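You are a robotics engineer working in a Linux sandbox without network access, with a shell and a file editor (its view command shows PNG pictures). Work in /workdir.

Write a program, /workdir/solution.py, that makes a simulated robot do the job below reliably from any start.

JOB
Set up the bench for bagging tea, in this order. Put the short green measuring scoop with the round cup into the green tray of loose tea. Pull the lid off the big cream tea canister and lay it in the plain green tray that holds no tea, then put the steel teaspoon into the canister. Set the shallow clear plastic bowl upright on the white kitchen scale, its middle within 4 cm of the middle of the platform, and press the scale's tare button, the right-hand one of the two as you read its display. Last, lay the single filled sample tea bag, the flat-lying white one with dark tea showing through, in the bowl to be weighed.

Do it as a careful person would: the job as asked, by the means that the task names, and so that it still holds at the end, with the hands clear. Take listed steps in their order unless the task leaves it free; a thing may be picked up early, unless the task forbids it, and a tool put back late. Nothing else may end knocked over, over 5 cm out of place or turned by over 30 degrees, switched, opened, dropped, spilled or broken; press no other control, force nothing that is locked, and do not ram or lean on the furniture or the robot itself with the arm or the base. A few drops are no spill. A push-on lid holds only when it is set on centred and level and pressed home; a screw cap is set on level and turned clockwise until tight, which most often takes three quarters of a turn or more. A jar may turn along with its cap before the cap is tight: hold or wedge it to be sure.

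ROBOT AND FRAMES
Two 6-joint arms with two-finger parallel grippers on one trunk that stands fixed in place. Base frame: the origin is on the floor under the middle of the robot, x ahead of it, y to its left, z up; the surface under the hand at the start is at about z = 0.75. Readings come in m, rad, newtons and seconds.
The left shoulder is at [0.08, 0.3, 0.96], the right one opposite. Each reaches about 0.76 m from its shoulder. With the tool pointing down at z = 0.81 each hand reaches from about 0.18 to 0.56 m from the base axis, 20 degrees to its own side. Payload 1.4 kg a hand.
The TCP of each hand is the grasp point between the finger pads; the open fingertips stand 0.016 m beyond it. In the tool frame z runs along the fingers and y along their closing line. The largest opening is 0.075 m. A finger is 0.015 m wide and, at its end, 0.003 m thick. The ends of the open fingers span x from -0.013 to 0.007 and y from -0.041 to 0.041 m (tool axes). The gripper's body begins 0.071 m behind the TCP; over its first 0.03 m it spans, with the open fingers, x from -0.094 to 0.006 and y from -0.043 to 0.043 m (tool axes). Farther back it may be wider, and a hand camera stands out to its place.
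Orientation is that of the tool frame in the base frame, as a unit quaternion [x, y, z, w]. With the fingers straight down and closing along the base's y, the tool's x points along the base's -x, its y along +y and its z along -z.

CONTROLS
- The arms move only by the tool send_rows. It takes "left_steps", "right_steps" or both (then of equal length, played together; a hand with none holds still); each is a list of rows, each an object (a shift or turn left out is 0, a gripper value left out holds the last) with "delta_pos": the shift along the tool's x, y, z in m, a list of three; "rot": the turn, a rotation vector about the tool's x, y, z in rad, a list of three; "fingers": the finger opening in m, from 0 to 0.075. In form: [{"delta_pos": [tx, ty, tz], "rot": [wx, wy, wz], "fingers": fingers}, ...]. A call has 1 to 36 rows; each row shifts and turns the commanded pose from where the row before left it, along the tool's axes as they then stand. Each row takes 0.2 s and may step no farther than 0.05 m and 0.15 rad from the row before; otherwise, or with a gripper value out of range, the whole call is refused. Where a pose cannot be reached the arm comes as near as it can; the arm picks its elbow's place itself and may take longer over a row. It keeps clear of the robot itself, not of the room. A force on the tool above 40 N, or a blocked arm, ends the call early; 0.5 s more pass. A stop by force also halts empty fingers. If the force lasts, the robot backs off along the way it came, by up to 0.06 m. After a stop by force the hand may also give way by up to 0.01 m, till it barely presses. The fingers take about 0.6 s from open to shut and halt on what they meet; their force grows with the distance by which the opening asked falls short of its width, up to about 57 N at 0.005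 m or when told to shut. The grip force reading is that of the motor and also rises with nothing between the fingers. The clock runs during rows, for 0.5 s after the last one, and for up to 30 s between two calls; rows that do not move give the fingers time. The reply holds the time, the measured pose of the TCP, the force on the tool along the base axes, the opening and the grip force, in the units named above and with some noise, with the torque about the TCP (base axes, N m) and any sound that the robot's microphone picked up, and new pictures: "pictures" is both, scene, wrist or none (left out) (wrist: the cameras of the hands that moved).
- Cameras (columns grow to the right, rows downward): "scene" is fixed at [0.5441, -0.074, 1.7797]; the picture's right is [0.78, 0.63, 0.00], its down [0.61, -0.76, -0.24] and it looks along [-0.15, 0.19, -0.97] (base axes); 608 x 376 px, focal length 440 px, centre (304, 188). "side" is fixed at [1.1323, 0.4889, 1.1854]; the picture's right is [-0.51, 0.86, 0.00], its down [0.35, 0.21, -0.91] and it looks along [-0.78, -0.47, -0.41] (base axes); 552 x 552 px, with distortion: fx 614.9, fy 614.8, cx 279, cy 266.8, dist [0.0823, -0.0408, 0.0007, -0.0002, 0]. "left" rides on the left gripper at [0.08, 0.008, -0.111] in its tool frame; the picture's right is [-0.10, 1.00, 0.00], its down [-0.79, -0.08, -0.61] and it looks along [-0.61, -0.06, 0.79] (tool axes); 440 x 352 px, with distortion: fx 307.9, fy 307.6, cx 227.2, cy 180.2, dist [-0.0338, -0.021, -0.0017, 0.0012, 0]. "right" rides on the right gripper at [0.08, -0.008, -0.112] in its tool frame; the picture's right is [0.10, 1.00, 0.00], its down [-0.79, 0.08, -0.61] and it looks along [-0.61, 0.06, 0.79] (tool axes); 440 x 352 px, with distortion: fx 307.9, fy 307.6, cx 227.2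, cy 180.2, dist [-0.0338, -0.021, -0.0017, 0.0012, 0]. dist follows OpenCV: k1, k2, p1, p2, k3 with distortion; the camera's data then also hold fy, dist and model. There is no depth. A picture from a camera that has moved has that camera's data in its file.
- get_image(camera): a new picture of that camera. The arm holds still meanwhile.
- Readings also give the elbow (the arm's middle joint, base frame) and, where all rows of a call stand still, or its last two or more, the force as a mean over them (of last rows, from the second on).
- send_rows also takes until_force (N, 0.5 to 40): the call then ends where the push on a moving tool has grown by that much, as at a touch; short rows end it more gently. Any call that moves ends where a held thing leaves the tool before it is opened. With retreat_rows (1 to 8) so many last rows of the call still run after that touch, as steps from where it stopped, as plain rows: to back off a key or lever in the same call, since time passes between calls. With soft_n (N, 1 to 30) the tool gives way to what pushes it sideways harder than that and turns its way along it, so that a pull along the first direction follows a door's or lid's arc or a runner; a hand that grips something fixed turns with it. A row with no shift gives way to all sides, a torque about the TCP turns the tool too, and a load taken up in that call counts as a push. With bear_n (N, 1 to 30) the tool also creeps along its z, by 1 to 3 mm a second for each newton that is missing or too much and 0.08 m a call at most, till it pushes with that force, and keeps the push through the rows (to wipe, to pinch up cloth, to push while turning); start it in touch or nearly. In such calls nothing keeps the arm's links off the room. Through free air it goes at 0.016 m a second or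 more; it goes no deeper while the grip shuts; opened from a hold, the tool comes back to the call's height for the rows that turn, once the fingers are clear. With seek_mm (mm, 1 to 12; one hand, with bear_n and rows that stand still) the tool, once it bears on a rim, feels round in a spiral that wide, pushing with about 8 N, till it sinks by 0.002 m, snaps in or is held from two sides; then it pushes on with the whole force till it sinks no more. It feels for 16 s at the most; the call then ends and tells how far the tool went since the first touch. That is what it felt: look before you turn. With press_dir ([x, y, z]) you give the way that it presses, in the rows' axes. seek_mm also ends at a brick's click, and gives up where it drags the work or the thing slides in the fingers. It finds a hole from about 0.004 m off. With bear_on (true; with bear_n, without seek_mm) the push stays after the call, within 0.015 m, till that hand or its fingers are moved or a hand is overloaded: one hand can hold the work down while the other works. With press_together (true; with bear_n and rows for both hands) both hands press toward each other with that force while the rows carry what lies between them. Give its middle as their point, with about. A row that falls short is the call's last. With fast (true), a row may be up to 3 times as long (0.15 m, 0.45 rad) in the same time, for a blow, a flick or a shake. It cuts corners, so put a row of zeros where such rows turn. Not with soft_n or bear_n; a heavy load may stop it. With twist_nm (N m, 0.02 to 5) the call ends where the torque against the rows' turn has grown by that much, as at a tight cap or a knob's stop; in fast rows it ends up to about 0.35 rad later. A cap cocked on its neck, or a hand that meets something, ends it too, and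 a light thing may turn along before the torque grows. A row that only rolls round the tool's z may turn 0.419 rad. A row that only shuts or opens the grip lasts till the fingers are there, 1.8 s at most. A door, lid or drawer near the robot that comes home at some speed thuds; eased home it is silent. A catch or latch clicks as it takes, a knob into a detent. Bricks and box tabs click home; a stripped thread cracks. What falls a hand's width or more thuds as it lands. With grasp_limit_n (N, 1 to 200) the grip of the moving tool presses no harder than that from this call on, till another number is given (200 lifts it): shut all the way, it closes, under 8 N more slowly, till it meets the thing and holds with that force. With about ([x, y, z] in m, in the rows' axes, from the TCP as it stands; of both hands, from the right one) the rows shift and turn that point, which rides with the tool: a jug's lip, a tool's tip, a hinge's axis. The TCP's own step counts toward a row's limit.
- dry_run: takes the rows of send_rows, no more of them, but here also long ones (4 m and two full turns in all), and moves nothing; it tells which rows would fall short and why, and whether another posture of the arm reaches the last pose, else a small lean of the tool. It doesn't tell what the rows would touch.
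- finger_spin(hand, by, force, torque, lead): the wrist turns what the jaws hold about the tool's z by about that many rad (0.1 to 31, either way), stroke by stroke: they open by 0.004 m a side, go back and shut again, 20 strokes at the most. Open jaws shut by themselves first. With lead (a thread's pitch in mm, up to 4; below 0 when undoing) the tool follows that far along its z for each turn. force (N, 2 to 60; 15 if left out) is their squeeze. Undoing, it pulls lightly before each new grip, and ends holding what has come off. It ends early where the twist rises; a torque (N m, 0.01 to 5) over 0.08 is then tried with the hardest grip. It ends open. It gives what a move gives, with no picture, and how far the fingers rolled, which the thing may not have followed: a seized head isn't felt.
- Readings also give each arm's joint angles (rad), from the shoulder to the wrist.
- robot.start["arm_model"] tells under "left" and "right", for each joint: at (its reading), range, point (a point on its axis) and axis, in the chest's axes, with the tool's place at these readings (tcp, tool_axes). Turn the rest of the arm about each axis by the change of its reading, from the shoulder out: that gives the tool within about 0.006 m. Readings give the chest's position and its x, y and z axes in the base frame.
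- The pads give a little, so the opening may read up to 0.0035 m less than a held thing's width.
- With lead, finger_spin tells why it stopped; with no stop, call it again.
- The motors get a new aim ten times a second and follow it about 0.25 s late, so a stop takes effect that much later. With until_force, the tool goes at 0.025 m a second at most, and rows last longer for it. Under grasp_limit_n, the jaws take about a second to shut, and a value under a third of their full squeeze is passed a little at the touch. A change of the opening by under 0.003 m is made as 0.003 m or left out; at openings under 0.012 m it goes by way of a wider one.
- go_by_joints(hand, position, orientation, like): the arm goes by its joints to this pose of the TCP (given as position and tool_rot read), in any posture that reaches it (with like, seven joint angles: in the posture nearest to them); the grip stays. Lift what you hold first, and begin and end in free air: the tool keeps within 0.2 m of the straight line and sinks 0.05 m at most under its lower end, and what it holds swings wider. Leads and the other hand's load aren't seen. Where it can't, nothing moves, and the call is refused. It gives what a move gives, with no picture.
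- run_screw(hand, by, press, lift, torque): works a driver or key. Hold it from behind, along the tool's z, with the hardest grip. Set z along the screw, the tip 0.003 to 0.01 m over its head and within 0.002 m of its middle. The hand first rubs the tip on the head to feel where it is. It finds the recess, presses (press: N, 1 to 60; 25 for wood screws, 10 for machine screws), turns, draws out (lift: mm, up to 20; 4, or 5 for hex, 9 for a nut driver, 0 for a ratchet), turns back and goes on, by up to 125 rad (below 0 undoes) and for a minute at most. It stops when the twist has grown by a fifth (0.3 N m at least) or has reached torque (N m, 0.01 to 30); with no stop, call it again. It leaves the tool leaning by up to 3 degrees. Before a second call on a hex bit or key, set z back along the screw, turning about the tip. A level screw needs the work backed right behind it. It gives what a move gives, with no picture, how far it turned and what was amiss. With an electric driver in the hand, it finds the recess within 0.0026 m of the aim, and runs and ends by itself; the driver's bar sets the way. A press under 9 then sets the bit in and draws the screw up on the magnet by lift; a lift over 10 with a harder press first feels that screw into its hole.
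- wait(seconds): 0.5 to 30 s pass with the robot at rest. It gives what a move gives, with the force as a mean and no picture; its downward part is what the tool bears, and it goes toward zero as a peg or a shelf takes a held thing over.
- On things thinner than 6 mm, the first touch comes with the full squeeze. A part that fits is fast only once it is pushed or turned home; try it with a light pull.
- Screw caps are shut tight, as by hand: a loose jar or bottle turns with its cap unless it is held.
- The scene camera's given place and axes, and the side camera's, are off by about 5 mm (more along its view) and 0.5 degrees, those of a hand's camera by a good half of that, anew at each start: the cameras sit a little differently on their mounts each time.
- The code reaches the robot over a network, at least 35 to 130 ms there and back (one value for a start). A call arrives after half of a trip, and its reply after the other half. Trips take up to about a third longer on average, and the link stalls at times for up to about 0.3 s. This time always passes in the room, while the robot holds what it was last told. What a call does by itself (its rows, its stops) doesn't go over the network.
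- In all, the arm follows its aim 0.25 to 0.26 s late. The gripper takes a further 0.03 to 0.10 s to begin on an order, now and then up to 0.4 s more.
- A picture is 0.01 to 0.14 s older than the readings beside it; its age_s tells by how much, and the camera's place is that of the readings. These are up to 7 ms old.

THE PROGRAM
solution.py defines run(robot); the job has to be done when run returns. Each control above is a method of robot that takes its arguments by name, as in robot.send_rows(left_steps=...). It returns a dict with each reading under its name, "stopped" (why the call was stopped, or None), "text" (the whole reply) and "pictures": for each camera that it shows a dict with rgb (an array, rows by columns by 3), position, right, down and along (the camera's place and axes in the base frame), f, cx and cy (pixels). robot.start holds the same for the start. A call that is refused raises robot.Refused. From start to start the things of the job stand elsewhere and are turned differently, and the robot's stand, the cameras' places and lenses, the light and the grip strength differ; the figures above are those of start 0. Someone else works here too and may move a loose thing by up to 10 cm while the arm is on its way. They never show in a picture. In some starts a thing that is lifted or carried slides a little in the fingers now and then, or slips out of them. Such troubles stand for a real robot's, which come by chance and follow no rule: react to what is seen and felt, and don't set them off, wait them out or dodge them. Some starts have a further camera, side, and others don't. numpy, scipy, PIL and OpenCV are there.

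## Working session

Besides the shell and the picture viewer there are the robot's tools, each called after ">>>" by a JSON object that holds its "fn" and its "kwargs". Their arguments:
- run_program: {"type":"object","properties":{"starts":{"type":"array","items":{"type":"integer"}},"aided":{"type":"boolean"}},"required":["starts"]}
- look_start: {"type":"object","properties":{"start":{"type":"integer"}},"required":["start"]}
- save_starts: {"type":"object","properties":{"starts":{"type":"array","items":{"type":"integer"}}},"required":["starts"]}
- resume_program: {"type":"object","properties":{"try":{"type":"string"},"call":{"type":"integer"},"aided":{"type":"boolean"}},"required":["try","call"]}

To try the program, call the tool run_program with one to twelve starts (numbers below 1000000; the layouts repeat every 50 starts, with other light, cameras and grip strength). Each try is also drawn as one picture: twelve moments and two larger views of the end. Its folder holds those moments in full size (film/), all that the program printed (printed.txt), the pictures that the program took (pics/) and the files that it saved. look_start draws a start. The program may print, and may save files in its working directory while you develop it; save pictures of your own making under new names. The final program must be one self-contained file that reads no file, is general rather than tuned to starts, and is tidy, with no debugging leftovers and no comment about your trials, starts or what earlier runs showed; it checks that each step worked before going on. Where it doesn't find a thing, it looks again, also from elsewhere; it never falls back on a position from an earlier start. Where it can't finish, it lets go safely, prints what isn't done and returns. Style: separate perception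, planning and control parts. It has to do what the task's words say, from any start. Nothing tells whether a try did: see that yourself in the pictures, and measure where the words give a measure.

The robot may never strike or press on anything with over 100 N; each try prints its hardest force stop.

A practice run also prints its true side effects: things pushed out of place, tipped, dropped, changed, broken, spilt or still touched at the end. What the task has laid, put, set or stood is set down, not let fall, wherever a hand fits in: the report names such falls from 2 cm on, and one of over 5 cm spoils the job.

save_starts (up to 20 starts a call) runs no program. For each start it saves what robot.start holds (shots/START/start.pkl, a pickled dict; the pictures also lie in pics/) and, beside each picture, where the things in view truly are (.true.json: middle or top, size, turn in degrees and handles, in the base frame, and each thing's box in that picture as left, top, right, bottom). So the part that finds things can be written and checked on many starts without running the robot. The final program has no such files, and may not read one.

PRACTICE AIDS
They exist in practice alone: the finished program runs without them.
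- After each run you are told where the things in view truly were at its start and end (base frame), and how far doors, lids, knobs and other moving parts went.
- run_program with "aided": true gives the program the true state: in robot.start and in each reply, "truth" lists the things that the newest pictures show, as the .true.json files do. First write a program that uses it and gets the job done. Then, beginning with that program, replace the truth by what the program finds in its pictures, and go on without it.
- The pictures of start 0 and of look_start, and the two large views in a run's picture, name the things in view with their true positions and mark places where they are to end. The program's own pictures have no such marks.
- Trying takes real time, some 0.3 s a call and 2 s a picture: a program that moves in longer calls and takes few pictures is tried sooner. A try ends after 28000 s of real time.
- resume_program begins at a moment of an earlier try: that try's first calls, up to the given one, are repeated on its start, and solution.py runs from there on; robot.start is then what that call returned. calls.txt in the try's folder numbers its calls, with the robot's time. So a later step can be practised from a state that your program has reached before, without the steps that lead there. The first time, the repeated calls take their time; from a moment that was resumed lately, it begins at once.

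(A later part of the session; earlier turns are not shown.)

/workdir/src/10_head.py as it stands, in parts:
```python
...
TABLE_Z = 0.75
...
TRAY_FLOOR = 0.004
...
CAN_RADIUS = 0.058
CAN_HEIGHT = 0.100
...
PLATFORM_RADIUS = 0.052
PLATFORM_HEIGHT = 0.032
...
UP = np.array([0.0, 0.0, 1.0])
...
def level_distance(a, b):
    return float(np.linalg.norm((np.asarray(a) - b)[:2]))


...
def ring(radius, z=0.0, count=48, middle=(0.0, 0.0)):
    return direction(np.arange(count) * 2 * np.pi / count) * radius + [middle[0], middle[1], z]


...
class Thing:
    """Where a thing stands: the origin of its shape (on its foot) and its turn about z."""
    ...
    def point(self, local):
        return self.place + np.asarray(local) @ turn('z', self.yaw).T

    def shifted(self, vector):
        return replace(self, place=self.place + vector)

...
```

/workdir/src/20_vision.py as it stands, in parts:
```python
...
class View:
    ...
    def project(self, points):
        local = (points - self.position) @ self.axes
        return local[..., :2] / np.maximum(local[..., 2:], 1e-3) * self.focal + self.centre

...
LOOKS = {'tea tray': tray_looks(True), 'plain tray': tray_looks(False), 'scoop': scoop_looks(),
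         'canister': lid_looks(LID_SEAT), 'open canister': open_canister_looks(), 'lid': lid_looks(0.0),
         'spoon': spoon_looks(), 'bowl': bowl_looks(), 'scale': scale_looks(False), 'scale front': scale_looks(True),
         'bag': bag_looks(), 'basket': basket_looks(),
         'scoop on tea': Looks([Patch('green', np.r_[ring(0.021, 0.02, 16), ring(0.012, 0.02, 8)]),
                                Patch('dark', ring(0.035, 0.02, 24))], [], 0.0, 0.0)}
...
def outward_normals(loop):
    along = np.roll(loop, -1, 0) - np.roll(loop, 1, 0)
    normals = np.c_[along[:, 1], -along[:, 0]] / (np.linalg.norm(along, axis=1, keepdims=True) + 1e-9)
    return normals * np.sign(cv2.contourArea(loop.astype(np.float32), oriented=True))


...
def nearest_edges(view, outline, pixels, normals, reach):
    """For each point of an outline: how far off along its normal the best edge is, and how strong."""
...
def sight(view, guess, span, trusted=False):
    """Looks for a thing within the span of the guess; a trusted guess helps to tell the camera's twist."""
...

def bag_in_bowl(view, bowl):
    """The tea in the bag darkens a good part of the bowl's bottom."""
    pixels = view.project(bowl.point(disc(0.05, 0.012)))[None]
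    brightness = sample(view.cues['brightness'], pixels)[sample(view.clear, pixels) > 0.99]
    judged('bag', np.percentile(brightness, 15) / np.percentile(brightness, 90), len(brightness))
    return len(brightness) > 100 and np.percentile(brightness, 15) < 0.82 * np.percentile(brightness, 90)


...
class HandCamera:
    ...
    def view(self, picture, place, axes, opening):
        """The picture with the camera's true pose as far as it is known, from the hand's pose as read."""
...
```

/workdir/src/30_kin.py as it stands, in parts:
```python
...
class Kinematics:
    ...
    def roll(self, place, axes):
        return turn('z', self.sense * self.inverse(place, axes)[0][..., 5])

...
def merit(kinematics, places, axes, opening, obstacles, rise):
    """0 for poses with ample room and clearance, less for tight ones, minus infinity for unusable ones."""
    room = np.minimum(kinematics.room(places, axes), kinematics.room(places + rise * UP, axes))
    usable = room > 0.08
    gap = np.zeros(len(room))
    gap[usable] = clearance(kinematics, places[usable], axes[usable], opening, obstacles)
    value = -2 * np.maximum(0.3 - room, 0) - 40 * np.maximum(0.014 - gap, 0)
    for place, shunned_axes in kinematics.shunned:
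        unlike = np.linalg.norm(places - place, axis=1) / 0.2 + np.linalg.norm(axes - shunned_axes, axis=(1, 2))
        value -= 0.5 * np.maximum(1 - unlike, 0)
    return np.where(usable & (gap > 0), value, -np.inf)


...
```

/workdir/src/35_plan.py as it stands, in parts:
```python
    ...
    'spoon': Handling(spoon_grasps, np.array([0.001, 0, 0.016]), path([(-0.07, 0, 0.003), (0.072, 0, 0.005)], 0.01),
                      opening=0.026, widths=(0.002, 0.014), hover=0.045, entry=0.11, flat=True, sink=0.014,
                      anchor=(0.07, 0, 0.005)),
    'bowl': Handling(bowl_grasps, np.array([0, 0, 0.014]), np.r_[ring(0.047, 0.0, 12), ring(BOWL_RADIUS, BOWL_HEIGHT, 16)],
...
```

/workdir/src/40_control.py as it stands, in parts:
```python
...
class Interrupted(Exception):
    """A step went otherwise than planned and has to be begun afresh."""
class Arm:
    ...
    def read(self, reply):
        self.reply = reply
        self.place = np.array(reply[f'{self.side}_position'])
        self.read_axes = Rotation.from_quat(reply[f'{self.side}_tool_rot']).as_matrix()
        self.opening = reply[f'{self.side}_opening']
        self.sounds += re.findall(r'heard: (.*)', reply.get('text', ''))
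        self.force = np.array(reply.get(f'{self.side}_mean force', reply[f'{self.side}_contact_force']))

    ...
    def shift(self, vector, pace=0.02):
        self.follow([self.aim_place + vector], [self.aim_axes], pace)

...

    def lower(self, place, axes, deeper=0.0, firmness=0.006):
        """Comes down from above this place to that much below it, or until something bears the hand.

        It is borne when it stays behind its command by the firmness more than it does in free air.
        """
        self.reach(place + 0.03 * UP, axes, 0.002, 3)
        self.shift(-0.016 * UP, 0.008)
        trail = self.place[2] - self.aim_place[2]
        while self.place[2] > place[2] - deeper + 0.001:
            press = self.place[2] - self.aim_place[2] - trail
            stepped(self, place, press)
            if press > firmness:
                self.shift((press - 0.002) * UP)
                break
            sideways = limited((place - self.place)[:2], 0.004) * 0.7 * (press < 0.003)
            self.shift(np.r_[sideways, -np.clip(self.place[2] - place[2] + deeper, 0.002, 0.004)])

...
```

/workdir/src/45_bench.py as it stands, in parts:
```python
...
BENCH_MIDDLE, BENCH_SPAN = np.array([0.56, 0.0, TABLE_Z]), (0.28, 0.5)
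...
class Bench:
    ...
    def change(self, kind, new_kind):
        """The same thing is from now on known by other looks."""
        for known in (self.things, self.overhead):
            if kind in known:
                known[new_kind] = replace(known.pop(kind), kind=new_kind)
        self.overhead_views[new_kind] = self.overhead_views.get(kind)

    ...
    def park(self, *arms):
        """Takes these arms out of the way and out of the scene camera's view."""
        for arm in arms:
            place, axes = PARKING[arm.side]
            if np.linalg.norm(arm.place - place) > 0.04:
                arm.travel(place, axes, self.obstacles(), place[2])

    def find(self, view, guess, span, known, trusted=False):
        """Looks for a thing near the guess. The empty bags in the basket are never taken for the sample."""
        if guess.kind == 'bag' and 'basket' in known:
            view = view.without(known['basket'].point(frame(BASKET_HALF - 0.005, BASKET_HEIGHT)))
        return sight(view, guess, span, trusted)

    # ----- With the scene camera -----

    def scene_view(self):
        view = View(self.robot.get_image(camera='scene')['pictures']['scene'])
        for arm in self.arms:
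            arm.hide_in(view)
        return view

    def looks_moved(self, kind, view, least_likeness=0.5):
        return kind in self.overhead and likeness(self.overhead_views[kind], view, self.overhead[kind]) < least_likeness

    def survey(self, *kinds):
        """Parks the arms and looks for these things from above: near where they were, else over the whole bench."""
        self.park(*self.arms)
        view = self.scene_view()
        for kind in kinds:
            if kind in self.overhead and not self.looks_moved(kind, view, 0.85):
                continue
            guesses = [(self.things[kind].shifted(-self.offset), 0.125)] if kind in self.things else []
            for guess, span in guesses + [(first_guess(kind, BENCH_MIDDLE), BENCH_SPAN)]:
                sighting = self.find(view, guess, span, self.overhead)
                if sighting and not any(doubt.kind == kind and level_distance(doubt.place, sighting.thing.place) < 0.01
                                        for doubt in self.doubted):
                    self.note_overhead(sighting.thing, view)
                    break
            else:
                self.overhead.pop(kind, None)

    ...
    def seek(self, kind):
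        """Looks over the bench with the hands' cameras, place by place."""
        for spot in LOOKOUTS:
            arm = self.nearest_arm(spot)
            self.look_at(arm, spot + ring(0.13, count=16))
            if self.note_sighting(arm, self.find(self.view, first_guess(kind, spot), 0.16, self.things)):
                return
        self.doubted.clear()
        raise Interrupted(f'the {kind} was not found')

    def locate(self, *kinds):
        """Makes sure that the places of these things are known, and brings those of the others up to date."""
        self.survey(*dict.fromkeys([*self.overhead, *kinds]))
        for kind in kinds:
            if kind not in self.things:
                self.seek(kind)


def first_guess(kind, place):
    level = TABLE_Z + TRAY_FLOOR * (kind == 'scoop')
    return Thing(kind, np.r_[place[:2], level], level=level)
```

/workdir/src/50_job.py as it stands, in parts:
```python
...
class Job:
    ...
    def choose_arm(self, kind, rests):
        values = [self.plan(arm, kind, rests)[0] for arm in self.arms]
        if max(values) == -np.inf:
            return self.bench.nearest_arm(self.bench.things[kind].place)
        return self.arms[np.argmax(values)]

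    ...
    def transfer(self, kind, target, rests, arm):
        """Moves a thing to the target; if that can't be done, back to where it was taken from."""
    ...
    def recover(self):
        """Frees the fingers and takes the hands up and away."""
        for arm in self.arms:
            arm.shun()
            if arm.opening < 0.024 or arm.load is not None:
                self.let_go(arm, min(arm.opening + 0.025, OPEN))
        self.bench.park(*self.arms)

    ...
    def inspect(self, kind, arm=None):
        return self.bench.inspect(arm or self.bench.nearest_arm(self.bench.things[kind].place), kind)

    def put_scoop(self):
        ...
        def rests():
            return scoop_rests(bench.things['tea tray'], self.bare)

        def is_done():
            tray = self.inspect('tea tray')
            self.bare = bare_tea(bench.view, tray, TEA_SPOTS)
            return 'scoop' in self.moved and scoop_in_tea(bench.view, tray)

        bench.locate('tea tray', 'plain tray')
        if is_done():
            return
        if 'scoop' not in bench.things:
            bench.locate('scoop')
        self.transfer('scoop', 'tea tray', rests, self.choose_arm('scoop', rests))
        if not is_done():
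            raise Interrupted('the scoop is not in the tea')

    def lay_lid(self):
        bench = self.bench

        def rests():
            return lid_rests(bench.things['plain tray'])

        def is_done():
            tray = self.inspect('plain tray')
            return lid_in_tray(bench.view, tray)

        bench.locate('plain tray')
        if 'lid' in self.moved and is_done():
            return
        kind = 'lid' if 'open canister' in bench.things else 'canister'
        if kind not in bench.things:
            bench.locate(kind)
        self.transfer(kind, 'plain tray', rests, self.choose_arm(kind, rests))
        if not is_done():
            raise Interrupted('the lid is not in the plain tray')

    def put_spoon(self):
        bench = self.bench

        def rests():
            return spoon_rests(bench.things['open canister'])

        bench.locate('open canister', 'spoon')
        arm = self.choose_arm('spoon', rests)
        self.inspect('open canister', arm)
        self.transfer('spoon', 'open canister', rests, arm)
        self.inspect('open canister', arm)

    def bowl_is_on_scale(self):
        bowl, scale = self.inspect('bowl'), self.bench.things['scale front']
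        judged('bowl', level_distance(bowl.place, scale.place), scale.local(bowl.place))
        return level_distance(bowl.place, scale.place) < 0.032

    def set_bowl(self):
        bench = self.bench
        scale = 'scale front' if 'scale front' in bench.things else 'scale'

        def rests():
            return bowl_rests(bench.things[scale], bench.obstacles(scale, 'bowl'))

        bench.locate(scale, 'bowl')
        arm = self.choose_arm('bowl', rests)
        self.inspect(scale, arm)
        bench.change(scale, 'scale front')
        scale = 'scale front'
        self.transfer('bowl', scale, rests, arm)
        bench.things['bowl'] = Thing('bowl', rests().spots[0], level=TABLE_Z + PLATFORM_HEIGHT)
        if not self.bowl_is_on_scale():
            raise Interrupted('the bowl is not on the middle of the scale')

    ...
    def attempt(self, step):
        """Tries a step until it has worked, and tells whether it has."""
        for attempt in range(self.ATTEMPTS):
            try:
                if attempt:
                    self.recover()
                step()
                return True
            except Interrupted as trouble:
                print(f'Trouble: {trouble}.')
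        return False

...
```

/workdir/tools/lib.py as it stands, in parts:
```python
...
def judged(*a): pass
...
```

```bash
cd /workdir && cp -r src dev/src_014 && python3 - <<'E'
import re
def sub(f,a,b,n=1):
    s=open(f).read(); assert s.count(a)>=1,(f,a); assert n==0 or s.count(a)==n,(f,a,s.count(a)); open(f,'w').write(s.replace(a,b))
V='src/20_vision.py'; K='src/30_kin.py'; P='src/35_plan.py'; C='src/40_control.py'; B='src/45_bench.py'; J='src/50_job.py'
sub(V,'''def bag_in_bowl(view, bowl):''','''def spoon_in_canister(view, canister):
    """The handle leans on the bright rim and hides a piece of it."""
    pixels = view.project(canister.point(ring(CAN_RADIUS - 0.0015, CAN_HEIGHT, 180)))
    _, strengths, seen = nearest_edges(view, LOOKS['open canister'].outlines[0], pixels, outward_normals(pixels), 2.5)
    shown = np.where(seen, strengths / np.median(strengths[seen]), 1.0)
    judged('spoon', np.maximum(shown, np.roll(shown, 1)).min(), seen.mean())
    return np.maximum(shown, np.roll(shown, 1)).min() < 0.22


def bag_in_bowl(view, bowl):''')
sub(K,"value -= 0.5 * np.maximum(1 - unlike, 0)","value -= 0.3 * np.maximum(1 - unlike, 0)")
sub(P,'''opening=0.026, widths=(0.002, 0.014), hover=0.045, entry=0.11, flat=True, sink=0.014,
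                      anchor''','''opening=0.026, widths=(0.0007, 0.014), hover=0.045, entry=0.11, squeeze=30, flat=True,
                      sink=0.014, anchor''')
sub(C,'''    def lower(self, place, axes, deeper=0.0, firmness=0.006):
        """Comes down from above this place to that much below it, or until something bears the hand.

        It is borne when it stays behind its command by the firmness more than it does in free air.
        """''','''    def lower(self, place, axes, deeper=0.0, firmness=0.006):
        """Comes down from above this place to that much below it, or until something bears the hand.

        It is borne when it stays behind its command by the firmness more than it does in free air; it then eases off.
        """''')
sub(C,"self.shift((press - 0.002) * UP)","self.shift((press - firmness + 0.004) * UP)")
sub(B,'''                sighting = self.find(view, guess, span, self.overhead)
''','''                sighting = self.find(view, guess, span, self.overhead)
                if sighting and self.supported(sighting.thing).level != guess.level:
                    sighting = self.find(view, self.supported(sighting.thing), 0.03, self.overhead)
''')
sub(B,'''    # ----- With the scene camera -----
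''','''    def supported(self, thing):
        """The thing on the level of what lies under its place."""
        scale = self.things.get('scale front')
        if thing.kind == 'bowl' and scale and level_distance(thing.place, scale.place) < PLATFORM_RADIUS + 0.01:
            return standing(thing.kind, thing.place, TABLE_Z + PLATFORM_HEIGHT)
        return standing(thing.kind, thing.place, TABLE_Z + TRAY_FLOOR * (thing.kind == 'scoop'))

    # ----- With the scene camera -----
''')
sub(B,'''

def first_guess(kind, place):
    level = TABLE_Z + TRAY_FLOOR * (kind == 'scoop')
    return Thing(kind, np.r_[place[:2], level], level=level)
''','')
sub(B,"first_guess(kind, BENCH_MIDDLE)","self.supported(Thing(kind, BENCH_MIDDLE))")
sub(B,"first_guess(kind, spot)","self.supported(Thing(kind, spot))")
s=open('src/10_head.py').read()
s+='''

def standing(kind, place, level):
    return Thing(kind, np.r_[place[:2], level], level=level)
'''
open('src/10_head.py','w').write(s)
sub(J,'''        kind = 'lid' if 'open canister' in bench.things else 'canister'
''','''        if 'open canister' in bench.things and bench.shows_as('open canister', 'canister'):
            bench.change('open canister', 'canister')
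        kind = 'lid' if 'open canister' in bench.things else 'canister'
''')
sub(B,'''    def survey(self, *kinds):''','''    def shows_as(self, kind, other_kind):
        """Whether a known thing has, from above, these other looks."""
        self.park(*self.arms)
        return sight(self.scene_view(), replace(self.things[kind].shifted(-self.offset), kind=other_kind), 0.05) is not None

    def survey(self, *kinds):''')
sub(J,'''        bench.locate('open canister', 'spoon')
        arm = self.choose_arm('spoon', rests)
        self.inspect('open canister', arm)
        self.transfer('spoon', 'open canister', rests, arm)
        self.inspect('open canister', arm)
''','''        def is_done():
            for arm in self.arms:
                canister = self.inspect('open canister', arm)
                if spoon_in_canister(bench.view, canister):
                    return True
            return False

        bench.locate('open canister')
        if 'spoon' in self.moved and is_done():
            return
        if 'spoon' not in bench.things:
            bench.locate('spoon')
        arm = self.choose_arm('spoon', rests)
        self.inspect('open canister', arm)
        self.transfer('spoon', 'open canister', rests, arm)
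        if not is_done():
            raise Interrupted('the spoon is not in the canister')
''')
sub(J,'''        bench.locate(scale, 'bowl')
        arm =''','''        bench.locate(scale, 'bowl')
        if 'bowl' in self.moved and self.bowl_is_on_scale():
            return
        arm =''')
sub(J,"bench.things['bowl'] = Thing('bowl', rests().spots[0], level=TABLE_Z + PLATFORM_HEIGHT)","bench.things['bowl'] = bench.supported(Thing('bowl', rests().spots[0]))")
sub(J,'''                step()
                return True''','''                step()
                for arm in self.arms:
                    arm.kinematics.shunned.clear()
                return True''')
E
./build.sh && grep -n first_guess -r src tools dev/*.py
```

```text
(no output)
```

>>> {"fn": "run_program", "kwargs": {"starts": [1,11,13,14,15,16,17,18,20,21], "aided": true}}

```text
start 1: the program ran to its end; ended at 450 s after 324 calls; force stops 0; side effects: none; picture: runs/015_start1/film.png
truly, at the start (base frame, m): measuring scoop middle [0.685, 0.278, 0.767], turned -123.0 degrees; tea tray middle [0.702, 0.12, 0.78], turned -88.0 degrees; stock canister middle [0.47, 0.27, 0.8], turned -90.0 degrees; spare tray top [0.691, 0.286, 0.754], turned -87.0 degrees; teaspoon middle [0.427, -0.067, 0.757], turned 74.0 degrees; weighing bowl middle [0.47, 0.1, 0.769], turned -90.0 degrees; scale platform top [0.629, -0.064, 0.782], turned -90.0 degrees; tare button middle [0.539, -0.051, 0.772], slid to -0.0 (shut 0.0, open 0.002); sample tea bag middle [0.44, -0.2, 0.757], turned -90.0 degrees; lid middle [0.47, 0.27, 0.858], turned -90.0 degrees; empty tea bag middle [0.567, -0.208, 0.754]; empty tea bag middle [0.577, -0.206, 0.758]; empty tea bag middle [0.576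, -0.202, 0.756]; empty tea bag middle [0.584, -0.212, 0.756]; empty tea bag middle [0.587, -0.216, 0.757]; filled tea bag middle [0.603, 0.423, 0.825], turned -89.0 degrees
truly, at the end (base frame, m): measuring scoop middle [0.628, 0.114, 0.787], turned -175.0 degrees; tea tray middle [0.702, 0.12, 0.78], turned -89.0 degrees; stock canister middle [0.468, 0.269, 0.8], turned -89.0 degrees; spare tray top [0.691, 0.286, 0.754], turned -87.0 degrees; teaspoon middle [0.476, 0.261, 0.807], turned -164.0 degrees; weighing bowl middle [0.47, 0.1, 0.769], turned -90.0 degrees; scale platform top [0.629, -0.064, 0.782], turned -90.0 degrees; tare button middle [0.539, -0.051, 0.772], slid to -0.0 (shut 0.0, open 0.002); sample tea bag middle [0.44, -0.2, 0.757], turned -90.0 degrees; empty tea bag middle [0.567, -0.208, 0.754]; empty tea bag middle [0.577, -0.206, 0.758]; empty tea bag middle [0.576, -0.202, 0.756]; empty tea bag middle [0.584, -0.212, 0.756]; empty tea bag middle [0.587, -0.216, 0.757]; filled tea bag middle [0.61, 0.5, 0.825], turned -89.0 degrees; filled tea bag middle [0.603, 0.423, 0.825], turned -89.0 degrees
truly, parts that move: tare button slides from 0 (shut) to 2 (open) mm: -0 at the start, -0 to -0 on the way, -0 at the end; power button slides from 0 (shut) to 2 (open) mm: -0 at the start, -0 to -0 on the way, -0 at the end
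Trouble: the spoon is not in the canister.
Trouble: the spoon was not found.
Trouble: the spoon was not found.
Trouble: the spoon was not found.
Trouble: the spoon was not found.
Trouble: the spoon was not found.
Not done: put the teaspoon into the canister; set the bowl on the scale; press the tare button; lay the sample bag in the bowl.

start 11: the program ran to its end; ended at 442 s after 315 calls; force stops 0; side effects: none; picture: runs/015_start11/film.png
truly, at the start (base frame, m): measuring scoop middle [0.585, 0.228, 0.767], turned -123.0 degrees; tea tray middle [0.602, 0.07, 0.78], turned -88.0 degrees; stock canister middle [0.353, 0.217, 0.8], turned 172.0 degrees; spare tray top [0.591, 0.236, 0.754], turned -87.0 degrees; teaspoon middle [0.329, -0.114, 0.757], turned 62.0 degrees; weighing bowl middle [0.37, 0.05, 0.769], turned -90.0 degrees; scale platform top [0.529, -0.114, 0.782], turned -90.0 degrees; tare button middle [0.439, -0.101, 0.772], slid to -0.0 (shut 0.0, open 0.002); sample tea bag middle [0.34, -0.25, 0.757], turned -90.0 degrees; lid middle [0.353, 0.217, 0.858], turned 172.0 degrees; empty tea bag middle [0.467, -0.258, 0.754]; filled tea bag middle [0.503, 0.373, 0.825], turned -89.0 degrees; empty tea bag middle [0.477, -0.256, 0.758]; empty tea bag middle [0.476, -0.263, 0.755]; empty tea bag middle [0.476, -0.252, 0.756]; empty tea bag middle [0.487, -0.266, 0.757]
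truly, at the end (base frame, m): measuring scoop middle [0.539, 0.066, 0.783], turned -137.0 degrees; tea tray middle [0.602, 0.07, 0.78], turned -89.0 degrees; stock canister middle [0.353, 0.217, 0.8], turned 171.0 degrees; spare tray top [0.591, 0.236, 0.754], turned -87.0 degrees; teaspoon middle [0.346, 0.191, 0.81], turned 54.0 degrees; weighing bowl middle [0.37, 0.05, 0.769], turned -90.0 degrees; scale platform top [0.529, -0.114, 0.782], turned -90.0 degrees; tare button middle [0.439, -0.101, 0.772], slid to -0.0 (shut 0.0, open 0.002); sample tea bag middle [0.34, -0.25, 0.757], turned -90.0 degrees; empty tea bag middle [0.467, -0.258, 0.754]; empty tea bag middle [0.476, -0.263, 0.755]; empty tea bag middle [0.477, -0.256, 0.758]; empty tea bag middle [0.476, -0.252, 0.756]; empty tea bag middle [0.484, -0.262, 0.756]; empty tea bag middle [0.487, -0.266, 0.757]; filled tea bag middle [0.51, 0.45, 0.825], turned -89.0 degrees
truly, parts that move: tare button slides from 0 (shut) to 2 (open) mm: -0 at the start, -0 to -0 on the way, -0 at the end; power button slides from 0 (shut) to 2 (open) mm: -0 at the start, -0 to -0 on the way, -0 at the end
Trouble: the left arm was stopped: stopped in row 2 (left hand): the held thing left the tool; the commanded pose is now the measured one.
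Trouble: the spoon is not in the canister.
Trouble: the spoon was not found.
Trouble: the spoon was not found.
Trouble: the spoon was not found.
Trouble: the spoon was not found.
Not done: put the teaspoon into the canister; set the bowl on the scale; press the tare button; lay the sample bag in the bowl.

start 13: the program ran to its end; ended at 481 s after 381 calls; force stops 0; side effects: none; picture: runs/015_start13/film.png
truly, at the start (base frame, m): measuring scoop middle [0.685, 0.228, 0.767], turned -123.0 degrees; tea tray middle [0.702, 0.07, 0.78], turned -88.0 degrees; stock canister middle [0.446, 0.235, 0.8], turned -89.0 degrees; spare tray top [0.691, 0.236, 0.754], turned -87.0 degrees; teaspoon middle [0.454, -0.121, 0.757], turned 94.0 degrees; weighing bowl middle [0.47, 0.05, 0.769], turned -90.0 degrees; scale platform top [0.629, -0.114, 0.782], turned -90.0 degrees; tare button middle [0.539, -0.101, 0.772], slid to -0.0 (shut 0.0, open 0.002); sample tea bag middle [0.44, -0.25, 0.757], turned -90.0 degrees; lid middle [0.446, 0.235, 0.858], turned -89.0 degrees; empty tea bag middle [0.567, -0.258, 0.754]; empty tea bag middle [0.576, -0.263, 0.755]; empty tea bag middle [0.577, -0.256, 0.758]; empty tea bag middle [0.576, -0.252, 0.756]; empty tea bag middle [0.584, -0.262, 0.756]; empty tea bag middle [0.587, -0.266, 0.757]
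truly, at the end (base frame, m): measuring scoop middle [0.63, 0.078, 0.788], turned -175.0 degrees; tea tray middle [0.702, 0.07, 0.78], turned -89.0 degrees; stock canister middle [0.446, 0.235, 0.8], turned -89.0 degrees; spare tray top [0.691, 0.243, 0.754], turned -89.0 degrees; teaspoon middle [0.463, 0.252, 0.813], turned -119.0 degrees; weighing bowl middle [0.638, -0.098, 0.801], turned -104.0 degrees; scale platform top [0.629, -0.114, 0.782], turned -90.0 degrees; tare button middle [0.539, -0.101, 0.772], slid to -0.0 (shut 0.0, open 0.002); sample tea bag middle [0.641, -0.092, 0.794]; empty tea bag middle [0.567, -0.258, 0.752]; empty tea bag middle [0.576, -0.263, 0.755]; empty tea bag middle [0.577, -0.256, 0.758]; empty tea bag middle [0.576, -0.252, 0.756]; empty tea bag middle [0.584, -0.262, 0.756]; empty tea bag middle [0.587, -0.266, 0.757]; power button middle [0.545, -0.081, 0.772], slid to -0.0 (shut 0.0, open 0.002)
truly, parts that move: tare button slides from 0 (shut) to 2 (open) mm: -0 at the start, -0 to 1.5 on the way, -0 at the end; power button slides from 0 (shut) to 2 (open) mm: -0 at the start, -0 to -0 on the way, -0 at the end
Trouble: the spoon is not in the canister.
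Trouble: the spoon was not found.
Trouble: the spoon was not found.
Trouble: the spoon was not found.
The bench is set up.

start 14: the program ran to its end; ended at 326 s after 275 calls; force stops 0; side effects: none; picture: runs/015_start14/film.png
truly, at the start (base frame, m): measuring scoop middle [0.635, 0.228, 0.767], turned -123.0 degrees; tea tray middle [0.652, 0.07, 0.78], turned -88.0 degrees; stock canister middle [0.414, 0.207, 0.8], turned 96.0 degrees; spare tray top [0.641, 0.236, 0.754], turned -87.0 degrees; teaspoon middle [0.372, -0.124, 0.757], turned 81.0 degrees; weighing bowl middle [0.42, 0.05, 0.769], turned -90.0 degrees; scale platform top [0.579, -0.114, 0.782], turned -90.0 degrees; tare button middle [0.489, -0.101, 0.772], slid to -0.0 (shut 0.0, open 0.002); sample tea bag middle [0.39, -0.25, 0.757], turned -90.0 degrees; lid middle [0.414, 0.207, 0.858], turned 96.0 degrees; empty tea bag middle [0.517, -0.258, 0.754]; empty tea bag middle [0.527, -0.256, 0.758]; empty tea bag middle [0.526, -0.252, 0.756]; filled tea bag middle [0.553, 0.373, 0.825], turned -89.0 degrees; empty tea bag middle [0.537, -0.266, 0.757]; filled tea bag middle [0.573, 0.374, 0.825], turned -90.0 degrees
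truly, at the end (base frame, m): measuring scoop middle [0.592, 0.078, 0.776], turned -178.0 degrees; tea tray middle [0.65, 0.073, 0.78], turned -89.0 degrees; stock canister middle [0.414, 0.207, 0.8], turned 96.0 degrees; spare tray top [0.641, 0.236, 0.754], turned -87.0 degrees; teaspoon middle [0.387, 0.219, 0.818], turned -14.0 degrees; weighing bowl middle [0.588, -0.103, 0.801], turned -104.0 degrees; scale platform top [0.579, -0.114, 0.782], turned -90.0 degrees; tare button middle [0.489, -0.101, 0.772], slid to -0.0 (shut 0.0, open 0.002); sample tea bag middle [0.592, -0.102, 0.794]; empty tea bag middle [0.517, -0.258, 0.754]; empty tea bag middle [0.527, -0.256, 0.758]; empty tea bag middle [0.526, -0.252, 0.756]; empty tea bag middle [0.537, -0.266, 0.757]; filled tea bag middle [0.56, 0.45, 0.825], turned -89.0 degrees; filled tea bag middle [0.567, 0.524, 0.826], turned -89.0 degrees; filled tea bag middle [0.553, 0.373, 0.825], turned -89.0 degrees
truly, parts that move: tare button slides from 0 (shut) to 2 (open) mm: -0 at the start, -0 to 1.5 on the way, -0 at the end; power button slides from 0 (shut) to 2 (open) mm: -0 at the start, -0 to -0 on the way, -0 at the end
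Trouble: the fingers missed the spoon.
The bench is set up.

start 15: the program ran to its end; ended at 277 s after 240 calls; force stops 0; side effects: none; picture: runs/015_start15/film.png
truly, at the start (base frame, m): measuring scoop middle [0.635, 0.178, 0.767], turned -123.0 degrees; tea tray middle [0.652, 0.02, 0.78], turned -88.0 degrees; stock canister middle [0.398, 0.175, 0.8], turned 97.0 degrees; spare tray top [0.641, 0.186, 0.754], turned -87.0 degrees; teaspoon middle [0.374, -0.162, 0.757], turned -113.0 degrees; weighing bowl middle [0.42, 0.0, 0.769], turned -90.0 degrees; scale platform top [0.579, -0.164, 0.782], turned -90.0 degrees; tare button middle [0.489, -0.151, 0.772], slid to -0.0 (shut 0.0, open 0.002); sample tea bag middle [0.39, -0.3, 0.757], turned -90.0 degrees; lid middle [0.398, 0.175, 0.858], turned 97.0 degrees; empty tea bag middle [0.517, -0.308, 0.754]; filled tea bag middle [0.553, 0.323, 0.825], turned -89.0 degrees; empty tea bag middle [0.527, -0.306, 0.758]; empty tea bag middle [0.526, -0.302, 0.756]; empty tea bag middle [0.534, -0.312, 0.756]; empty tea bag middle [0.537, -0.316, 0.757]
truly, at the end (base frame, m): measuring scoop middle [0.584, 0.017, 0.779], turned -167.0 degrees; tea tray middle [0.652, 0.02, 0.78], turned -89.0 degrees; stock canister middle [0.398, 0.175, 0.8], turned 97.0 degrees; spare tray top [0.641, 0.186, 0.754], turned -87.0 degrees; teaspoon middle [0.407, 0.182, 0.807], turned -167.0 degrees; weighing bowl middle [0.583, -0.145, 0.801], turned -155.0 degrees; scale platform top [0.577, -0.164, 0.782], turned -89.0 degrees; tare button middle [0.487, -0.153, 0.772], slid to -0.0 (shut 0.0, open 0.002); sample tea bag middle [0.587, -0.146, 0.794]; empty tea bag middle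 [0.517, -0.308, 0.754]; empty tea bag middle [0.527, -0.306, 0.758]; empty tea bag middle [0.526, -0.302, 0.756]; empty tea bag middle [0.534, -0.312, 0.756]; empty tea bag middle [0.537, -0.316, 0.757]; power button middle [0.492, -0.132, 0.772], slid to -0.0 (shut 0.0, open 0.002); filled tea bag middle [0.567, 0.474, 0.826], turned -89.0 degrees
truly, parts that move: tare button slides from 0 (shut) to 2 (open) mm: -0 at the start, -0 to 1.4 on the way, -0 at the end; power button slides from 0 (shut) to 2 (open) mm: -0 at the start, -0 to -0 on the way, -0 at the end
The bench is set up.

start 16: the program ran to its end; ended at 284 s after 246 calls; force stops 0; side effects: none; picture: runs/015_start16/film.png
truly, at the start (base frame, m): measuring scoop middle [0.585, 0.228, 0.767], turned -123.0 degrees; tea tray middle [0.602, 0.07, 0.78], turned -88.0 degrees; stock canister middle [0.37, 0.22, 0.8], turned -90.0 degrees; spare tray top [0.591, 0.236, 0.754], turned -87.0 degrees; teaspoon middle [0.326, -0.129, 0.757], turned 82.0 degrees; weighing bowl middle [0.37, 0.05, 0.769], turned -90.0 degrees; scale platform top [0.529, -0.114, 0.782], turned -90.0 degrees; tare button middle [0.439, -0.101, 0.772], slid to -0.0 (shut 0.0, open 0.002); sample tea bag middle [0.34, -0.25, 0.757], turned -90.0 degrees; lid middle [0.37, 0.22, 0.858], turned -90.0 degrees; filled tea bag middle [0.503, 0.373, 0.825], turned -89.0 degrees; empty tea bag middle [0.467, -0.258, 0.754]; empty tea bag middle [0.477, -0.256, 0.758]; empty tea bag middle [0.476, -0.263, 0.755]; empty tea bag middle [0.476, -0.252, 0.756]; empty tea bag middle [0.487, -0.266, 0.757]
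truly, at the end (base frame, m): measuring scoop middle [0.551, 0.066, 0.778], turned -160.0 degrees; tea tray middle [0.602, 0.07, 0.78], turned -89.0 degrees; stock canister middle [0.37, 0.22, 0.8], turned -90.0 degrees; spare tray top [0.591, 0.236, 0.754], turned -87.0 degrees; teaspoon middle [0.343, 0.217, 0.815], turned 25.0 degrees; weighing bowl middle [0.545, -0.11, 0.801], turned 175.0 degrees; scale platform top [0.529, -0.114, 0.782], turned -90.0 degrees; tare button middle [0.439, -0.101, 0.772], slid to -0.0 (shut 0.0, open 0.002); sample tea bag middle [0.55, -0.114, 0.794]; empty tea bag middle [0.467, -0.258, 0.754]; empty tea bag middle [0.477, -0.256, 0.758]; empty tea bag middle [0.476, -0.252, 0.756]; empty tea bag middle [0.487, -0.266, 0.757]; filled tea bag middle [0.51, 0.45, 0.825], turned -89.0 degrees; filled tea bag middle [0.517, 0.524, 0.826], turned -89.0 degrees; filled tea bag middle [0.503, 0.373, 0.825], turned -89.0 degrees
truly, parts that move: tare button slides from 0 (shut) to 2 (open) mm: -0 at the start, -0 to 1.5 on the way, -0 at the end; power button slides from 0 (shut) to 2 (open) mm: -0 at the start, -0 to -0 on the way, -0 at the end
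The bench is set up.

start 17: the program ran to its end; ended at 271 s after 251 calls; force stops 0; side effects: none; picture: runs/015_start17/film.png
truly, at the start (base frame, m): measuring scoop middle [0.635, 0.278, 0.767], turned -123.0 degrees; tea tray middle [0.652, 0.12, 0.78], turned -88.0 degrees; stock canister middle [0.394, 0.267, 0.8], turned 80.0 degrees; spare tray top [0.641, 0.286, 0.754], turned -87.0 degrees; teaspoon middle [0.398, -0.073, 0.757], turned 102.0 degrees; weighing bowl middle [0.42, 0.1, 0.769], turned -90.0 degrees; scale platform top [0.579, -0.064, 0.782], turned -90.0 degrees; tare button middle [0.489, -0.051, 0.772], slid to -0.0 (shut 0.0, open 0.002); sample tea bag middle [0.39, -0.2, 0.757], turned -90.0 degrees; lid middle [0.394, 0.267, 0.858], turned 80.0 degrees; empty tea bag middle [0.517, -0.208, 0.754]; empty tea bag middle [0.527, -0.206, 0.758]; empty tea bag middle [0.526, -0.202, 0.756]; empty tea bag middle [0.537, -0.216, 0.757]; pink basket middle [0.597, -0.212, 0.786], turned -91.0 degrees; empty tea bag middle [0.616, -0.215, 0.797]
truly, at the end (base frame, m): measuring scoop middle [0.586, 0.119, 0.784], turned -162.0 degrees; tea tray middle [0.652, 0.12, 0.78], turned -89.0 degrees; stock canister middle [0.393, 0.267, 0.8], turned 81.0 degrees; spare tray top [0.641, 0.286, 0.754], turned -87.0 degrees; teaspoon middle [0.408, 0.275, 0.815], turned -148.0 degrees; weighing bowl middle [0.591, -0.049, 0.801], turned -107.0 degrees; scale platform top [0.579, -0.064, 0.782], turned -90.0 degrees; tare button middle [0.489, -0.051, 0.772], slid to -0.0 (shut 0.0, open 0.002); sample tea bag middle [0.597, -0.045, 0.794]; empty tea bag middle [0.517, -0.208, 0.754]; empty tea bag middle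 [0.527, -0.206, 0.758]; empty tea bag middle [0.526, -0.202, 0.756]; empty tea bag middle [0.537, -0.216, 0.757]; filled tea bag middle [0.56, 0.5, 0.825], turned -89.0 degrees; filled tea bag middle [0.553, 0.423, 0.825], turned -89.0 degrees; filled tea bag middle [0.567, 0.574, 0.826], turned -89.0 degrees
truly, parts that move: tare button slides from 0 (shut) to 2 (open) mm: -0 at the start, -0 to 1.5 on the way, -0 at the end; power button slides from 0 (shut) to 2 (open) mm: -0 at the start, -0 to -0 on the way, -0 at the end
The bench is set up.

start 18: the program ran to its end; ended at 437 s after 296 calls; force stops 0; side effects: none; picture: runs/015_start18/film.png
truly, at the start (base frame, m): measuring scoop middle [0.585, 0.178, 0.767], turned -123.0 degrees; tea tray middle [0.602, 0.02, 0.78], turned -88.0 degrees; stock canister middle [0.37, 0.17, 0.8], turned -90.0 degrees; spare tray top [0.591, 0.186, 0.754], turned -87.0 degrees; teaspoon middle [0.328, -0.174, 0.757], turned -118.0 degrees; weighing bowl middle [0.37, 0.0, 0.769], turned -90.0 degrees; scale platform top [0.529, -0.164, 0.782], turned -90.0 degrees; tare button middle [0.439, -0.151, 0.772], slid to -0.0 (shut 0.0, open 0.002); sample tea bag middle [0.34, -0.3, 0.757], turned -90.0 degrees; lid middle [0.37, 0.17, 0.858], turned -90.0 degrees; filled tea bag middle [0.503, 0.323, 0.825], turned -89.0 degrees; empty tea bag middle [0.477, -0.306, 0.758]; empty tea bag middle [0.476, -0.302, 0.756]; filled tea bag middle [0.523, 0.324, 0.825], turned -90.0 degrees; empty tea bag middle [0.484, -0.312, 0.756]; empty tea bag middle [0.487, -0.316, 0.757]
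truly, at the end (base frame, m): measuring scoop middle [0.533, 0.016, 0.781], turned -161.0 degrees; tea tray middle [0.602, 0.02, 0.78], turned -89.0 degrees; stock canister middle [0.37, 0.17, 0.8], turned -90.0 degrees; spare tray top [0.591, 0.186, 0.754], turned -87.0 degrees; teaspoon middle [0.378, 0.172, 0.808], turned -165.0 degrees; weighing bowl middle [0.37, 0.0, 0.769], turned -90.0 degrees; scale platform top [0.529, -0.164, 0.782], turned -90.0 degrees; tare button middle [0.439, -0.151, 0.772], slid to -0.0 (shut 0.0, open 0.002); sample tea bag middle [0.34, -0.3, 0.757], turned -90.0 degrees; empty tea bag middle [0.467, -0.308, 0.754]; empty tea bag middle [0.477, -0.306, 0.758]; empty tea bag middle [0.476, -0.302, 0.756]; empty tea bag middle [0.487, -0.316, 0.757]; power button middle [0.445, -0.131, 0.772], slid to -0.0 (shut 0.0, open 0.002); filled tea bag middle [0.517, 0.474, 0.826], turned -89.0 degrees; pink basket middle [0.547, -0.312, 0.786], turned -91.0 degrees
truly, parts that move: tare button slides from 0 (shut) to 2 (open) mm: -0 at the start, -0 to -0 on the way, -0 at the end; power button slides from 0 (shut) to 2 (open) mm: -0 at the start, -0 to -0 on the way, -0 at the end
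Trouble: the spoon is not in the canister.
Trouble: the spoon was not found.
Trouble: the spoon was not found.
Trouble: the spoon was not found.
Trouble: the spoon was not found.
Trouble: the spoon was not found.
Not done: put the teaspoon into the canister; set the bowl on the scale; press the tare button; lay the sample bag in the bowl.

start 20: the program ran to its end; ended at 295 s after 256 calls; force stops 0; side effects: none; picture: runs/015_start20/film.png
truly, at the start (base frame, m): measuring scoop middle [0.685, 0.178, 0.767], turned -123.0 degrees; tea tray middle [0.702, 0.02, 0.78], turned -88.0 degrees; stock canister middle [0.456, 0.166, 0.8], turned -78.0 degrees; spare tray top [0.691, 0.186, 0.754], turned -87.0 degrees; teaspoon middle [0.424, -0.18, 0.757], turned -103.0 degrees; weighing bowl middle [0.47, 0.0, 0.769], turned -90.0 degrees; scale platform top [0.629, -0.164, 0.782], turned -90.0 degrees; tare button middle [0.539, -0.151, 0.772], slid to -0.0 (shut 0.0, open 0.002); sample tea bag middle [0.44, -0.3, 0.757], turned -90.0 degrees; lid middle [0.456, 0.166, 0.858], turned -78.0 degrees; empty tea bag middle [0.567, -0.308, 0.754]; empty tea bag middle [0.576, -0.302, 0.756]; empty tea bag middle [0.577, -0.306, 0.758]; filled tea bag middle [0.603, 0.323, 0.825], turned -89.0 degrees; empty tea bag middle [0.587, -0.316, 0.757]; filled tea bag middle [0.623, 0.324, 0.825], turned -90.0 degrees
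truly, at the end (base frame, m): measuring scoop middle [0.627, 0.02, 0.788], turned -173.0 degrees; tea tray middle [0.702, 0.02, 0.78], turned -89.0 degrees; stock canister middle [0.456, 0.165, 0.8], turned -77.0 degrees; spare tray top [0.691, 0.189, 0.754], turned -87.0 degrees; teaspoon middle [0.471, 0.167, 0.811], turned -163.0 degrees; weighing bowl middle [0.648, -0.145, 0.801], turned -105.0 degrees; scale platform top [0.629, -0.164, 0.782], turned -90.0 degrees; tare button middle [0.539, -0.151, 0.772], slid to -0.0 (shut 0.0, open 0.002); sample tea bag middle [0.645, -0.142, 0.793]; empty tea bag middle [0.567, -0.308, 0.754]; empty tea bag middle [0.577, -0.306, 0.758]; empty tea bag middle [0.576, -0.302, 0.756]; empty tea bag middle [0.587, -0.316, 0.757]; power button middle [0.545, -0.131, 0.772], slid to -0.0 (shut 0.0, open 0.002); pink basket middle [0.647, -0.312, 0.786], turned -91.0 degrees; filled tea bag middle [0.617, 0.474, 0.826], turned -89.0 degrees
truly, parts that move: tare button slides from 0 (shut) to 2 (open) mm: -0 at the start, -0 to 1.5 on the way, -0 at the end; power button slides from 0 (shut) to 2 (open) mm: -0 at the start, -0 to -0 on the way, -0 at the end
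The bench is set up.

start 21: the program ran to its end; ended at 299 s after 257 calls; force stops 0; side effects: none; picture: runs/015_start21/film.png
truly, at the start (base frame, m): measuring scoop middle [0.685, 0.278, 0.767], turned -123.0 degrees; tea tray middle [0.702, 0.12, 0.78], turned -88.0 degrees; stock canister middle [0.451, 0.268, 0.8], turned 22.0 degrees; spare tray top [0.691, 0.286, 0.754], turned -87.0 degrees; teaspoon middle [0.45, -0.05, 0.757], turned 0.0 degrees; weighing bowl middle [0.47, 0.1, 0.769], turned -90.0 degrees; scale platform top [0.629, -0.064, 0.782], turned -90.0 degrees; tare button middle [0.539, -0.051, 0.772], slid to -0.0 (shut 0.0, open 0.002); sample tea bag middle [0.44, -0.2, 0.757], turned -90.0 degrees; lid middle [0.451, 0.268, 0.858], turned 22.0 degrees; empty tea bag middle [0.567, -0.208, 0.754]; empty tea bag middle [0.577, -0.206, 0.758]; empty tea bag middle [0.576, -0.202, 0.756]; empty tea bag middle [0.584, -0.212, 0.756]; empty tea bag middle [0.587, -0.216, 0.757]; filled tea bag middle [0.603, 0.423, 0.825], turned -89.0 degrees
truly, at the end (base frame, m): measuring scoop middle [0.631, 0.12, 0.781], turned -174.0 degrees; tea tray middle [0.702, 0.12, 0.78], turned -89.0 degrees; stock canister middle [0.451, 0.268, 0.8], turned 22.0 degrees; spare tray top [0.691, 0.287, 0.754], turned -87.0 degrees; teaspoon middle [0.451, 0.258, 0.807], turned 102.0 degrees; weighing bowl middle [0.64, -0.05, 0.801], turned -105.0 degrees; scale platform top [0.629, -0.064, 0.782], turned -90.0 degrees; tare button middle [0.539, -0.051, 0.772], slid to -0.0 (shut 0.0, open 0.002); sample tea bag middle [0.644, -0.047, 0.794]; empty tea bag middle [0.567, -0.209, 0.75]; empty tea bag middle [0.577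, -0.206, 0.758]; empty tea bag middle [0.576, -0.202, 0.756]; empty tea bag middle [0.584, -0.212, 0.756]; empty tea bag middle [0.587, -0.216, 0.757]; filled tea bag middle [0.61, 0.5, 0.825], turned -89.0 degrees; filled tea bag middle [0.603, 0.423, 0.825], turned -89.0 degrees
truly, parts that move: tare button slides from 0 (shut) to 2 (open) mm: -0 at the start, -0 to 1.5 on the way, -0 at the end; power button slides from 0 (shut) to 2 (open) mm: -0 at the start, -0 to -0 on the way, -0 at the end
The bench is set up.
```

```bash
cd /workdir && for s in 1 11 13 18 15 20 21 17; do echo "== $s"; grep -E "JUDGE spoon|(shut|down|left) spoon|MOVED teasp" runs/015_start$s/out.txt | cut -c1-175 | head -9; done; for s in 1 11 13 18; do grep -B1 "JUDGE spoon" runs/015_start$s/out.txt | grep -o "see#[0-9]*" | head -4 | tr '\n' ' '; echo; done
```

```text
== 1
[112|127s]   shut spoon err [ 3 -3  6] deg [-0.6 -0.9 -0.2] lead [ -4   5 -13] f [-1.2  1.1  3.6] open 1.3 30.6 T[425 -67 760] yaw85 tilt75 z[740 781]
[134|148s]   down spoon err [ 3 -1 -8] deg [-0.5 -2.   0.1] lead [-5 -1 -3] f [ 1.3 -1.2 -1.5] open 1.3 30.3 T[477 262 808] yaw-163 tilt100 z[746 869]
[137|151s]   left spoon err [ 0  2 47] deg [ 0.  -0.3  0.7] lead [ 3 -2  8] f [-0.6  0.2 -5.6] open 26.5 0.1 T[477 262 808] yaw-163 tilt99 z[747 869]
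[140|155s]    JUDGE spoon 0.435 1.0
[144|163s]    JUDGE spoon 0.587 1.0
[149|171s]    JUDGE spoon 0.438 1.0
[153|178s]    JUDGE spoon 0.284 1.0
[185|226s]    JUDGE spoon 0.503 1.0
[189|234s]    JUDGE spoon 0.345 1.0
== 11
[108|129s]   shut spoon err [ 5 -8  5] deg [-1.1 -0.8  0.2] lead [ -4   6 -14] f [-1.8  3.3  3.9] open 2.0 32.2 T[ 337 -119  761] yaw65 tilt83 z[740 782]
[120|147s]    JUDGE spoon 0.570 1.0
[124|154s]    JUDGE spoon 0.431 1.0
[146|184s]   shut spoon err [8 3 4] deg [ 1.6 -1.9 -0.4] lead [-6 -2 -8] f [-5.3 -4.8 17.4] open 2.0 31.7 T[ 336 -120  766] yaw68 tilt89 z[741 791]
[167|205s]   down spoon err [ 1  1 -4] deg [ 1.1 -0.2  0.7] lead [-1  0 -3] f [0.5 0.5 1.1] open 2.0 32.9 T[346 192 828] yaw53 tilt125 z[765 890]
[170|210s]   left spoon err [ 0  0 53] deg [0.8 0.4 0.7] lead [ 3  2 15] f [-0.1  0.  -1.8] open 26.0 0.0 T[344 188 818] yaw53 tilt131 z[760 876]
[174|217s]    JUDGE spoon 0.244 1.0
[177|223s]    JUDGE spoon 0.489 1.0
[182|230s]    JUDGE spoon 0.260 1.0
== 13
[113|131s]   shut spoon err [ 2  1 -1] deg [ 0.5 -0.3 -0.4] lead [ -3  -2 -11] f [-2.  -0.6  5.4] open 1.7 31.3 T[ 452 -120  761] yaw103 tilt83 z[740 781]
[135|155s]   down spoon err [ 1  2 -5] deg [ 0.6 -0.6  0.3] lead [ 0 -3 -9] f [1.5 1.7 0.3] open 1.7 31.5 T[461 248 818] yaw-117 tilt101 z[749 887]
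[138|159s]   left spoon err [ 1  2 55] deg [ 0.6 -0.7  0.4] lead [ 1  2 14] f [-2.5 -4.1 -1.6] open 25.5 0.0 T[463 252 813] yaw-119 tilt104 z[747 879]
[142|168s]    JUDGE spoon 0.377 1.0
[147|176s]    JUDGE spoon 0.577 1.0
[152|184s]    JUDGE spoon 0.336 1.0
[156|192s]    JUDGE spoon 0.357 1.0
[190|241s]    JUDGE spoon 0.232 1.0
[194|249s]    JUDGE spoon 0.309 1.0
== 18
[102|126s]   shut spoon err [-2  1  1] deg [ 0.4  0.3 -0.4] lead [  0  -3 -11] f [-2.2 -0.8  7.9] open 7.2 31.3 T[ 325 -172  757] yaw-116 tilt18 z[746 769]
[122|147s]   down spoon err [ 1  5 -7] deg [ 1.7 -1.  -0.2] lead [-2 -8 -9] f [-1.4 -2.9  0. ] open 1.5 29.7 T[380 172 808] yaw-165 tilt98 z[746 870]
[125|151s]   left spoon err [ 2  2 53] deg [ 0.9 -0.5 -0.2] lead [ 0  2 11] f [ 2.3  4.4 -1.9] open 25.5 0.1 T[378 172 808] yaw-165 tilt97 z[746 869]
[130|160s]    JUDGE spoon 0.460 1.0
[133|166s]    JUDGE spoon 0.409 1.0
[138|173s]    JUDGE spoon 0.381 1.0
[141|180s]    JUDGE spoon 0.524 1.0
[170|226s]    JUDGE spoon 0.530 1.0
[173|232s]    JUDGE spoon 0.541 1.0
== 15
[106|126s]   shut spoon err [-1  0  0] deg [ 0.1  0.  -0.3] lead [ -1  -1 -12] f [-2.3 -0.7  6.4] open 7.1 40.2 T[ 373 -161  757] yaw-113 tilt2 z[750 765]
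[126|146s]   down spoon err [ 1  1 -2] deg [ 0.9 -0.6 -0.1] lead [ -2  -4 -12] f [-0.3 -2.1  1.8] open 7.1 40.5 T[408 182 808] yaw-167 tilt52 z[749 867]
[129|150s]   left spoon err [ 2 -1 55] deg [ 0.4 -0.3 -0.2] lead [ 1  2 11] f [ 2.6  5.3 -2.3] open 26.2 0.1 T[407 182 808] yaw-167 tilt51 z[749 866]
[133|158s]    JUDGE spoon 0.031 1.0
== 20
[115|136s]   shut spoon err [1 0 0] deg [-0.4 -0.1  0. ] lead [ -3  -1 -14] f [-4.8 -2.1  5.6] open 7.1 39.5 T[ 425 -180  757] yaw-104 tilt1 z[750 765]
[133|155s]   down spoon err [1 2 1] deg [ 1.1 -1.1 -0.2] lead [ -2  -4 -13] f [-0.1  0.1  2.4] open 7.1 40.0 T[472 168 811] yaw-164 tilt54 z[750 872]
[136|160s]   left spoon err [ 1  2 59] deg [ 1.1 -0.8 -0.2] lead [-1  2 13] f [ 0.5 -0.2 -2.8] open 26.2 0.0 T[471 167 811] yaw-163 tilt52 z[751 872]
[141|168s]    JUDGE spoon 0.214 1.0
== 21
[114|133s]   shut spoon err [ 3 -3  1] deg [-0.7 -0.6 -0. ] lead [ -5   5 -15] f [-0.6 -0.1  4.9] open 7.4 39.1 T[450 -54 757] yaw1 tilt1 z[750 764]
[135|156s]   down spoon err [ 1  0 -8] deg [-0.5 -0.6  0.1] lead [-3 -1 -6] f [-1.2 -0.4  1. ] open 7.0 39.2 T[451 257 808] yaw102 tilt51 z[749 866]
[138|160s]   left spoon err [ 2 -1 52] deg [-0.5 -0.4 -0.1] lead [1 0 6] f [-0.8 -0.7 -1.3] open 26.3 0.0 T[451 258 807] yaw102 tilt51 z[749 866]
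[141|165s]    JUDGE spoon 0.005 1.0
== 17
[111|122s]   shut spoon err [ 1 -3  2] deg [-0.9 -0.6 -0.1] lead [  0   4 -15] f [-2.7  3.1  3.9] open 7.0 31.3 T[401 -75 757] yaw102 tilt4 z[749 765]
[130|141s]   down spoon err [  0   0 -14] deg [-0.1 -0.6  0.3] lead [-1  0 -2] f [0.8 0.7 2.6] open 7.0 31.4 T[407 276 816] yaw-146 tilt54 z[754 877]
[133|145s]   left spoon err [-3  2 43] deg [ 0.  -0.3  0. ] lead [ 4 -1  3] f [-0.1 -0.2 -3.6] open 26.0 0.0 T[408 277 817] yaw-147 tilt51 z[757 876]
[136|150s]    JUDGE spoon 0.026 1.0
see#20 see#21 see#23 see#24 
see#19 see#20 see#27 see#28 
see#20 see#21 see#23 see#24 
see#20 see#21 see#23 see#24 
```

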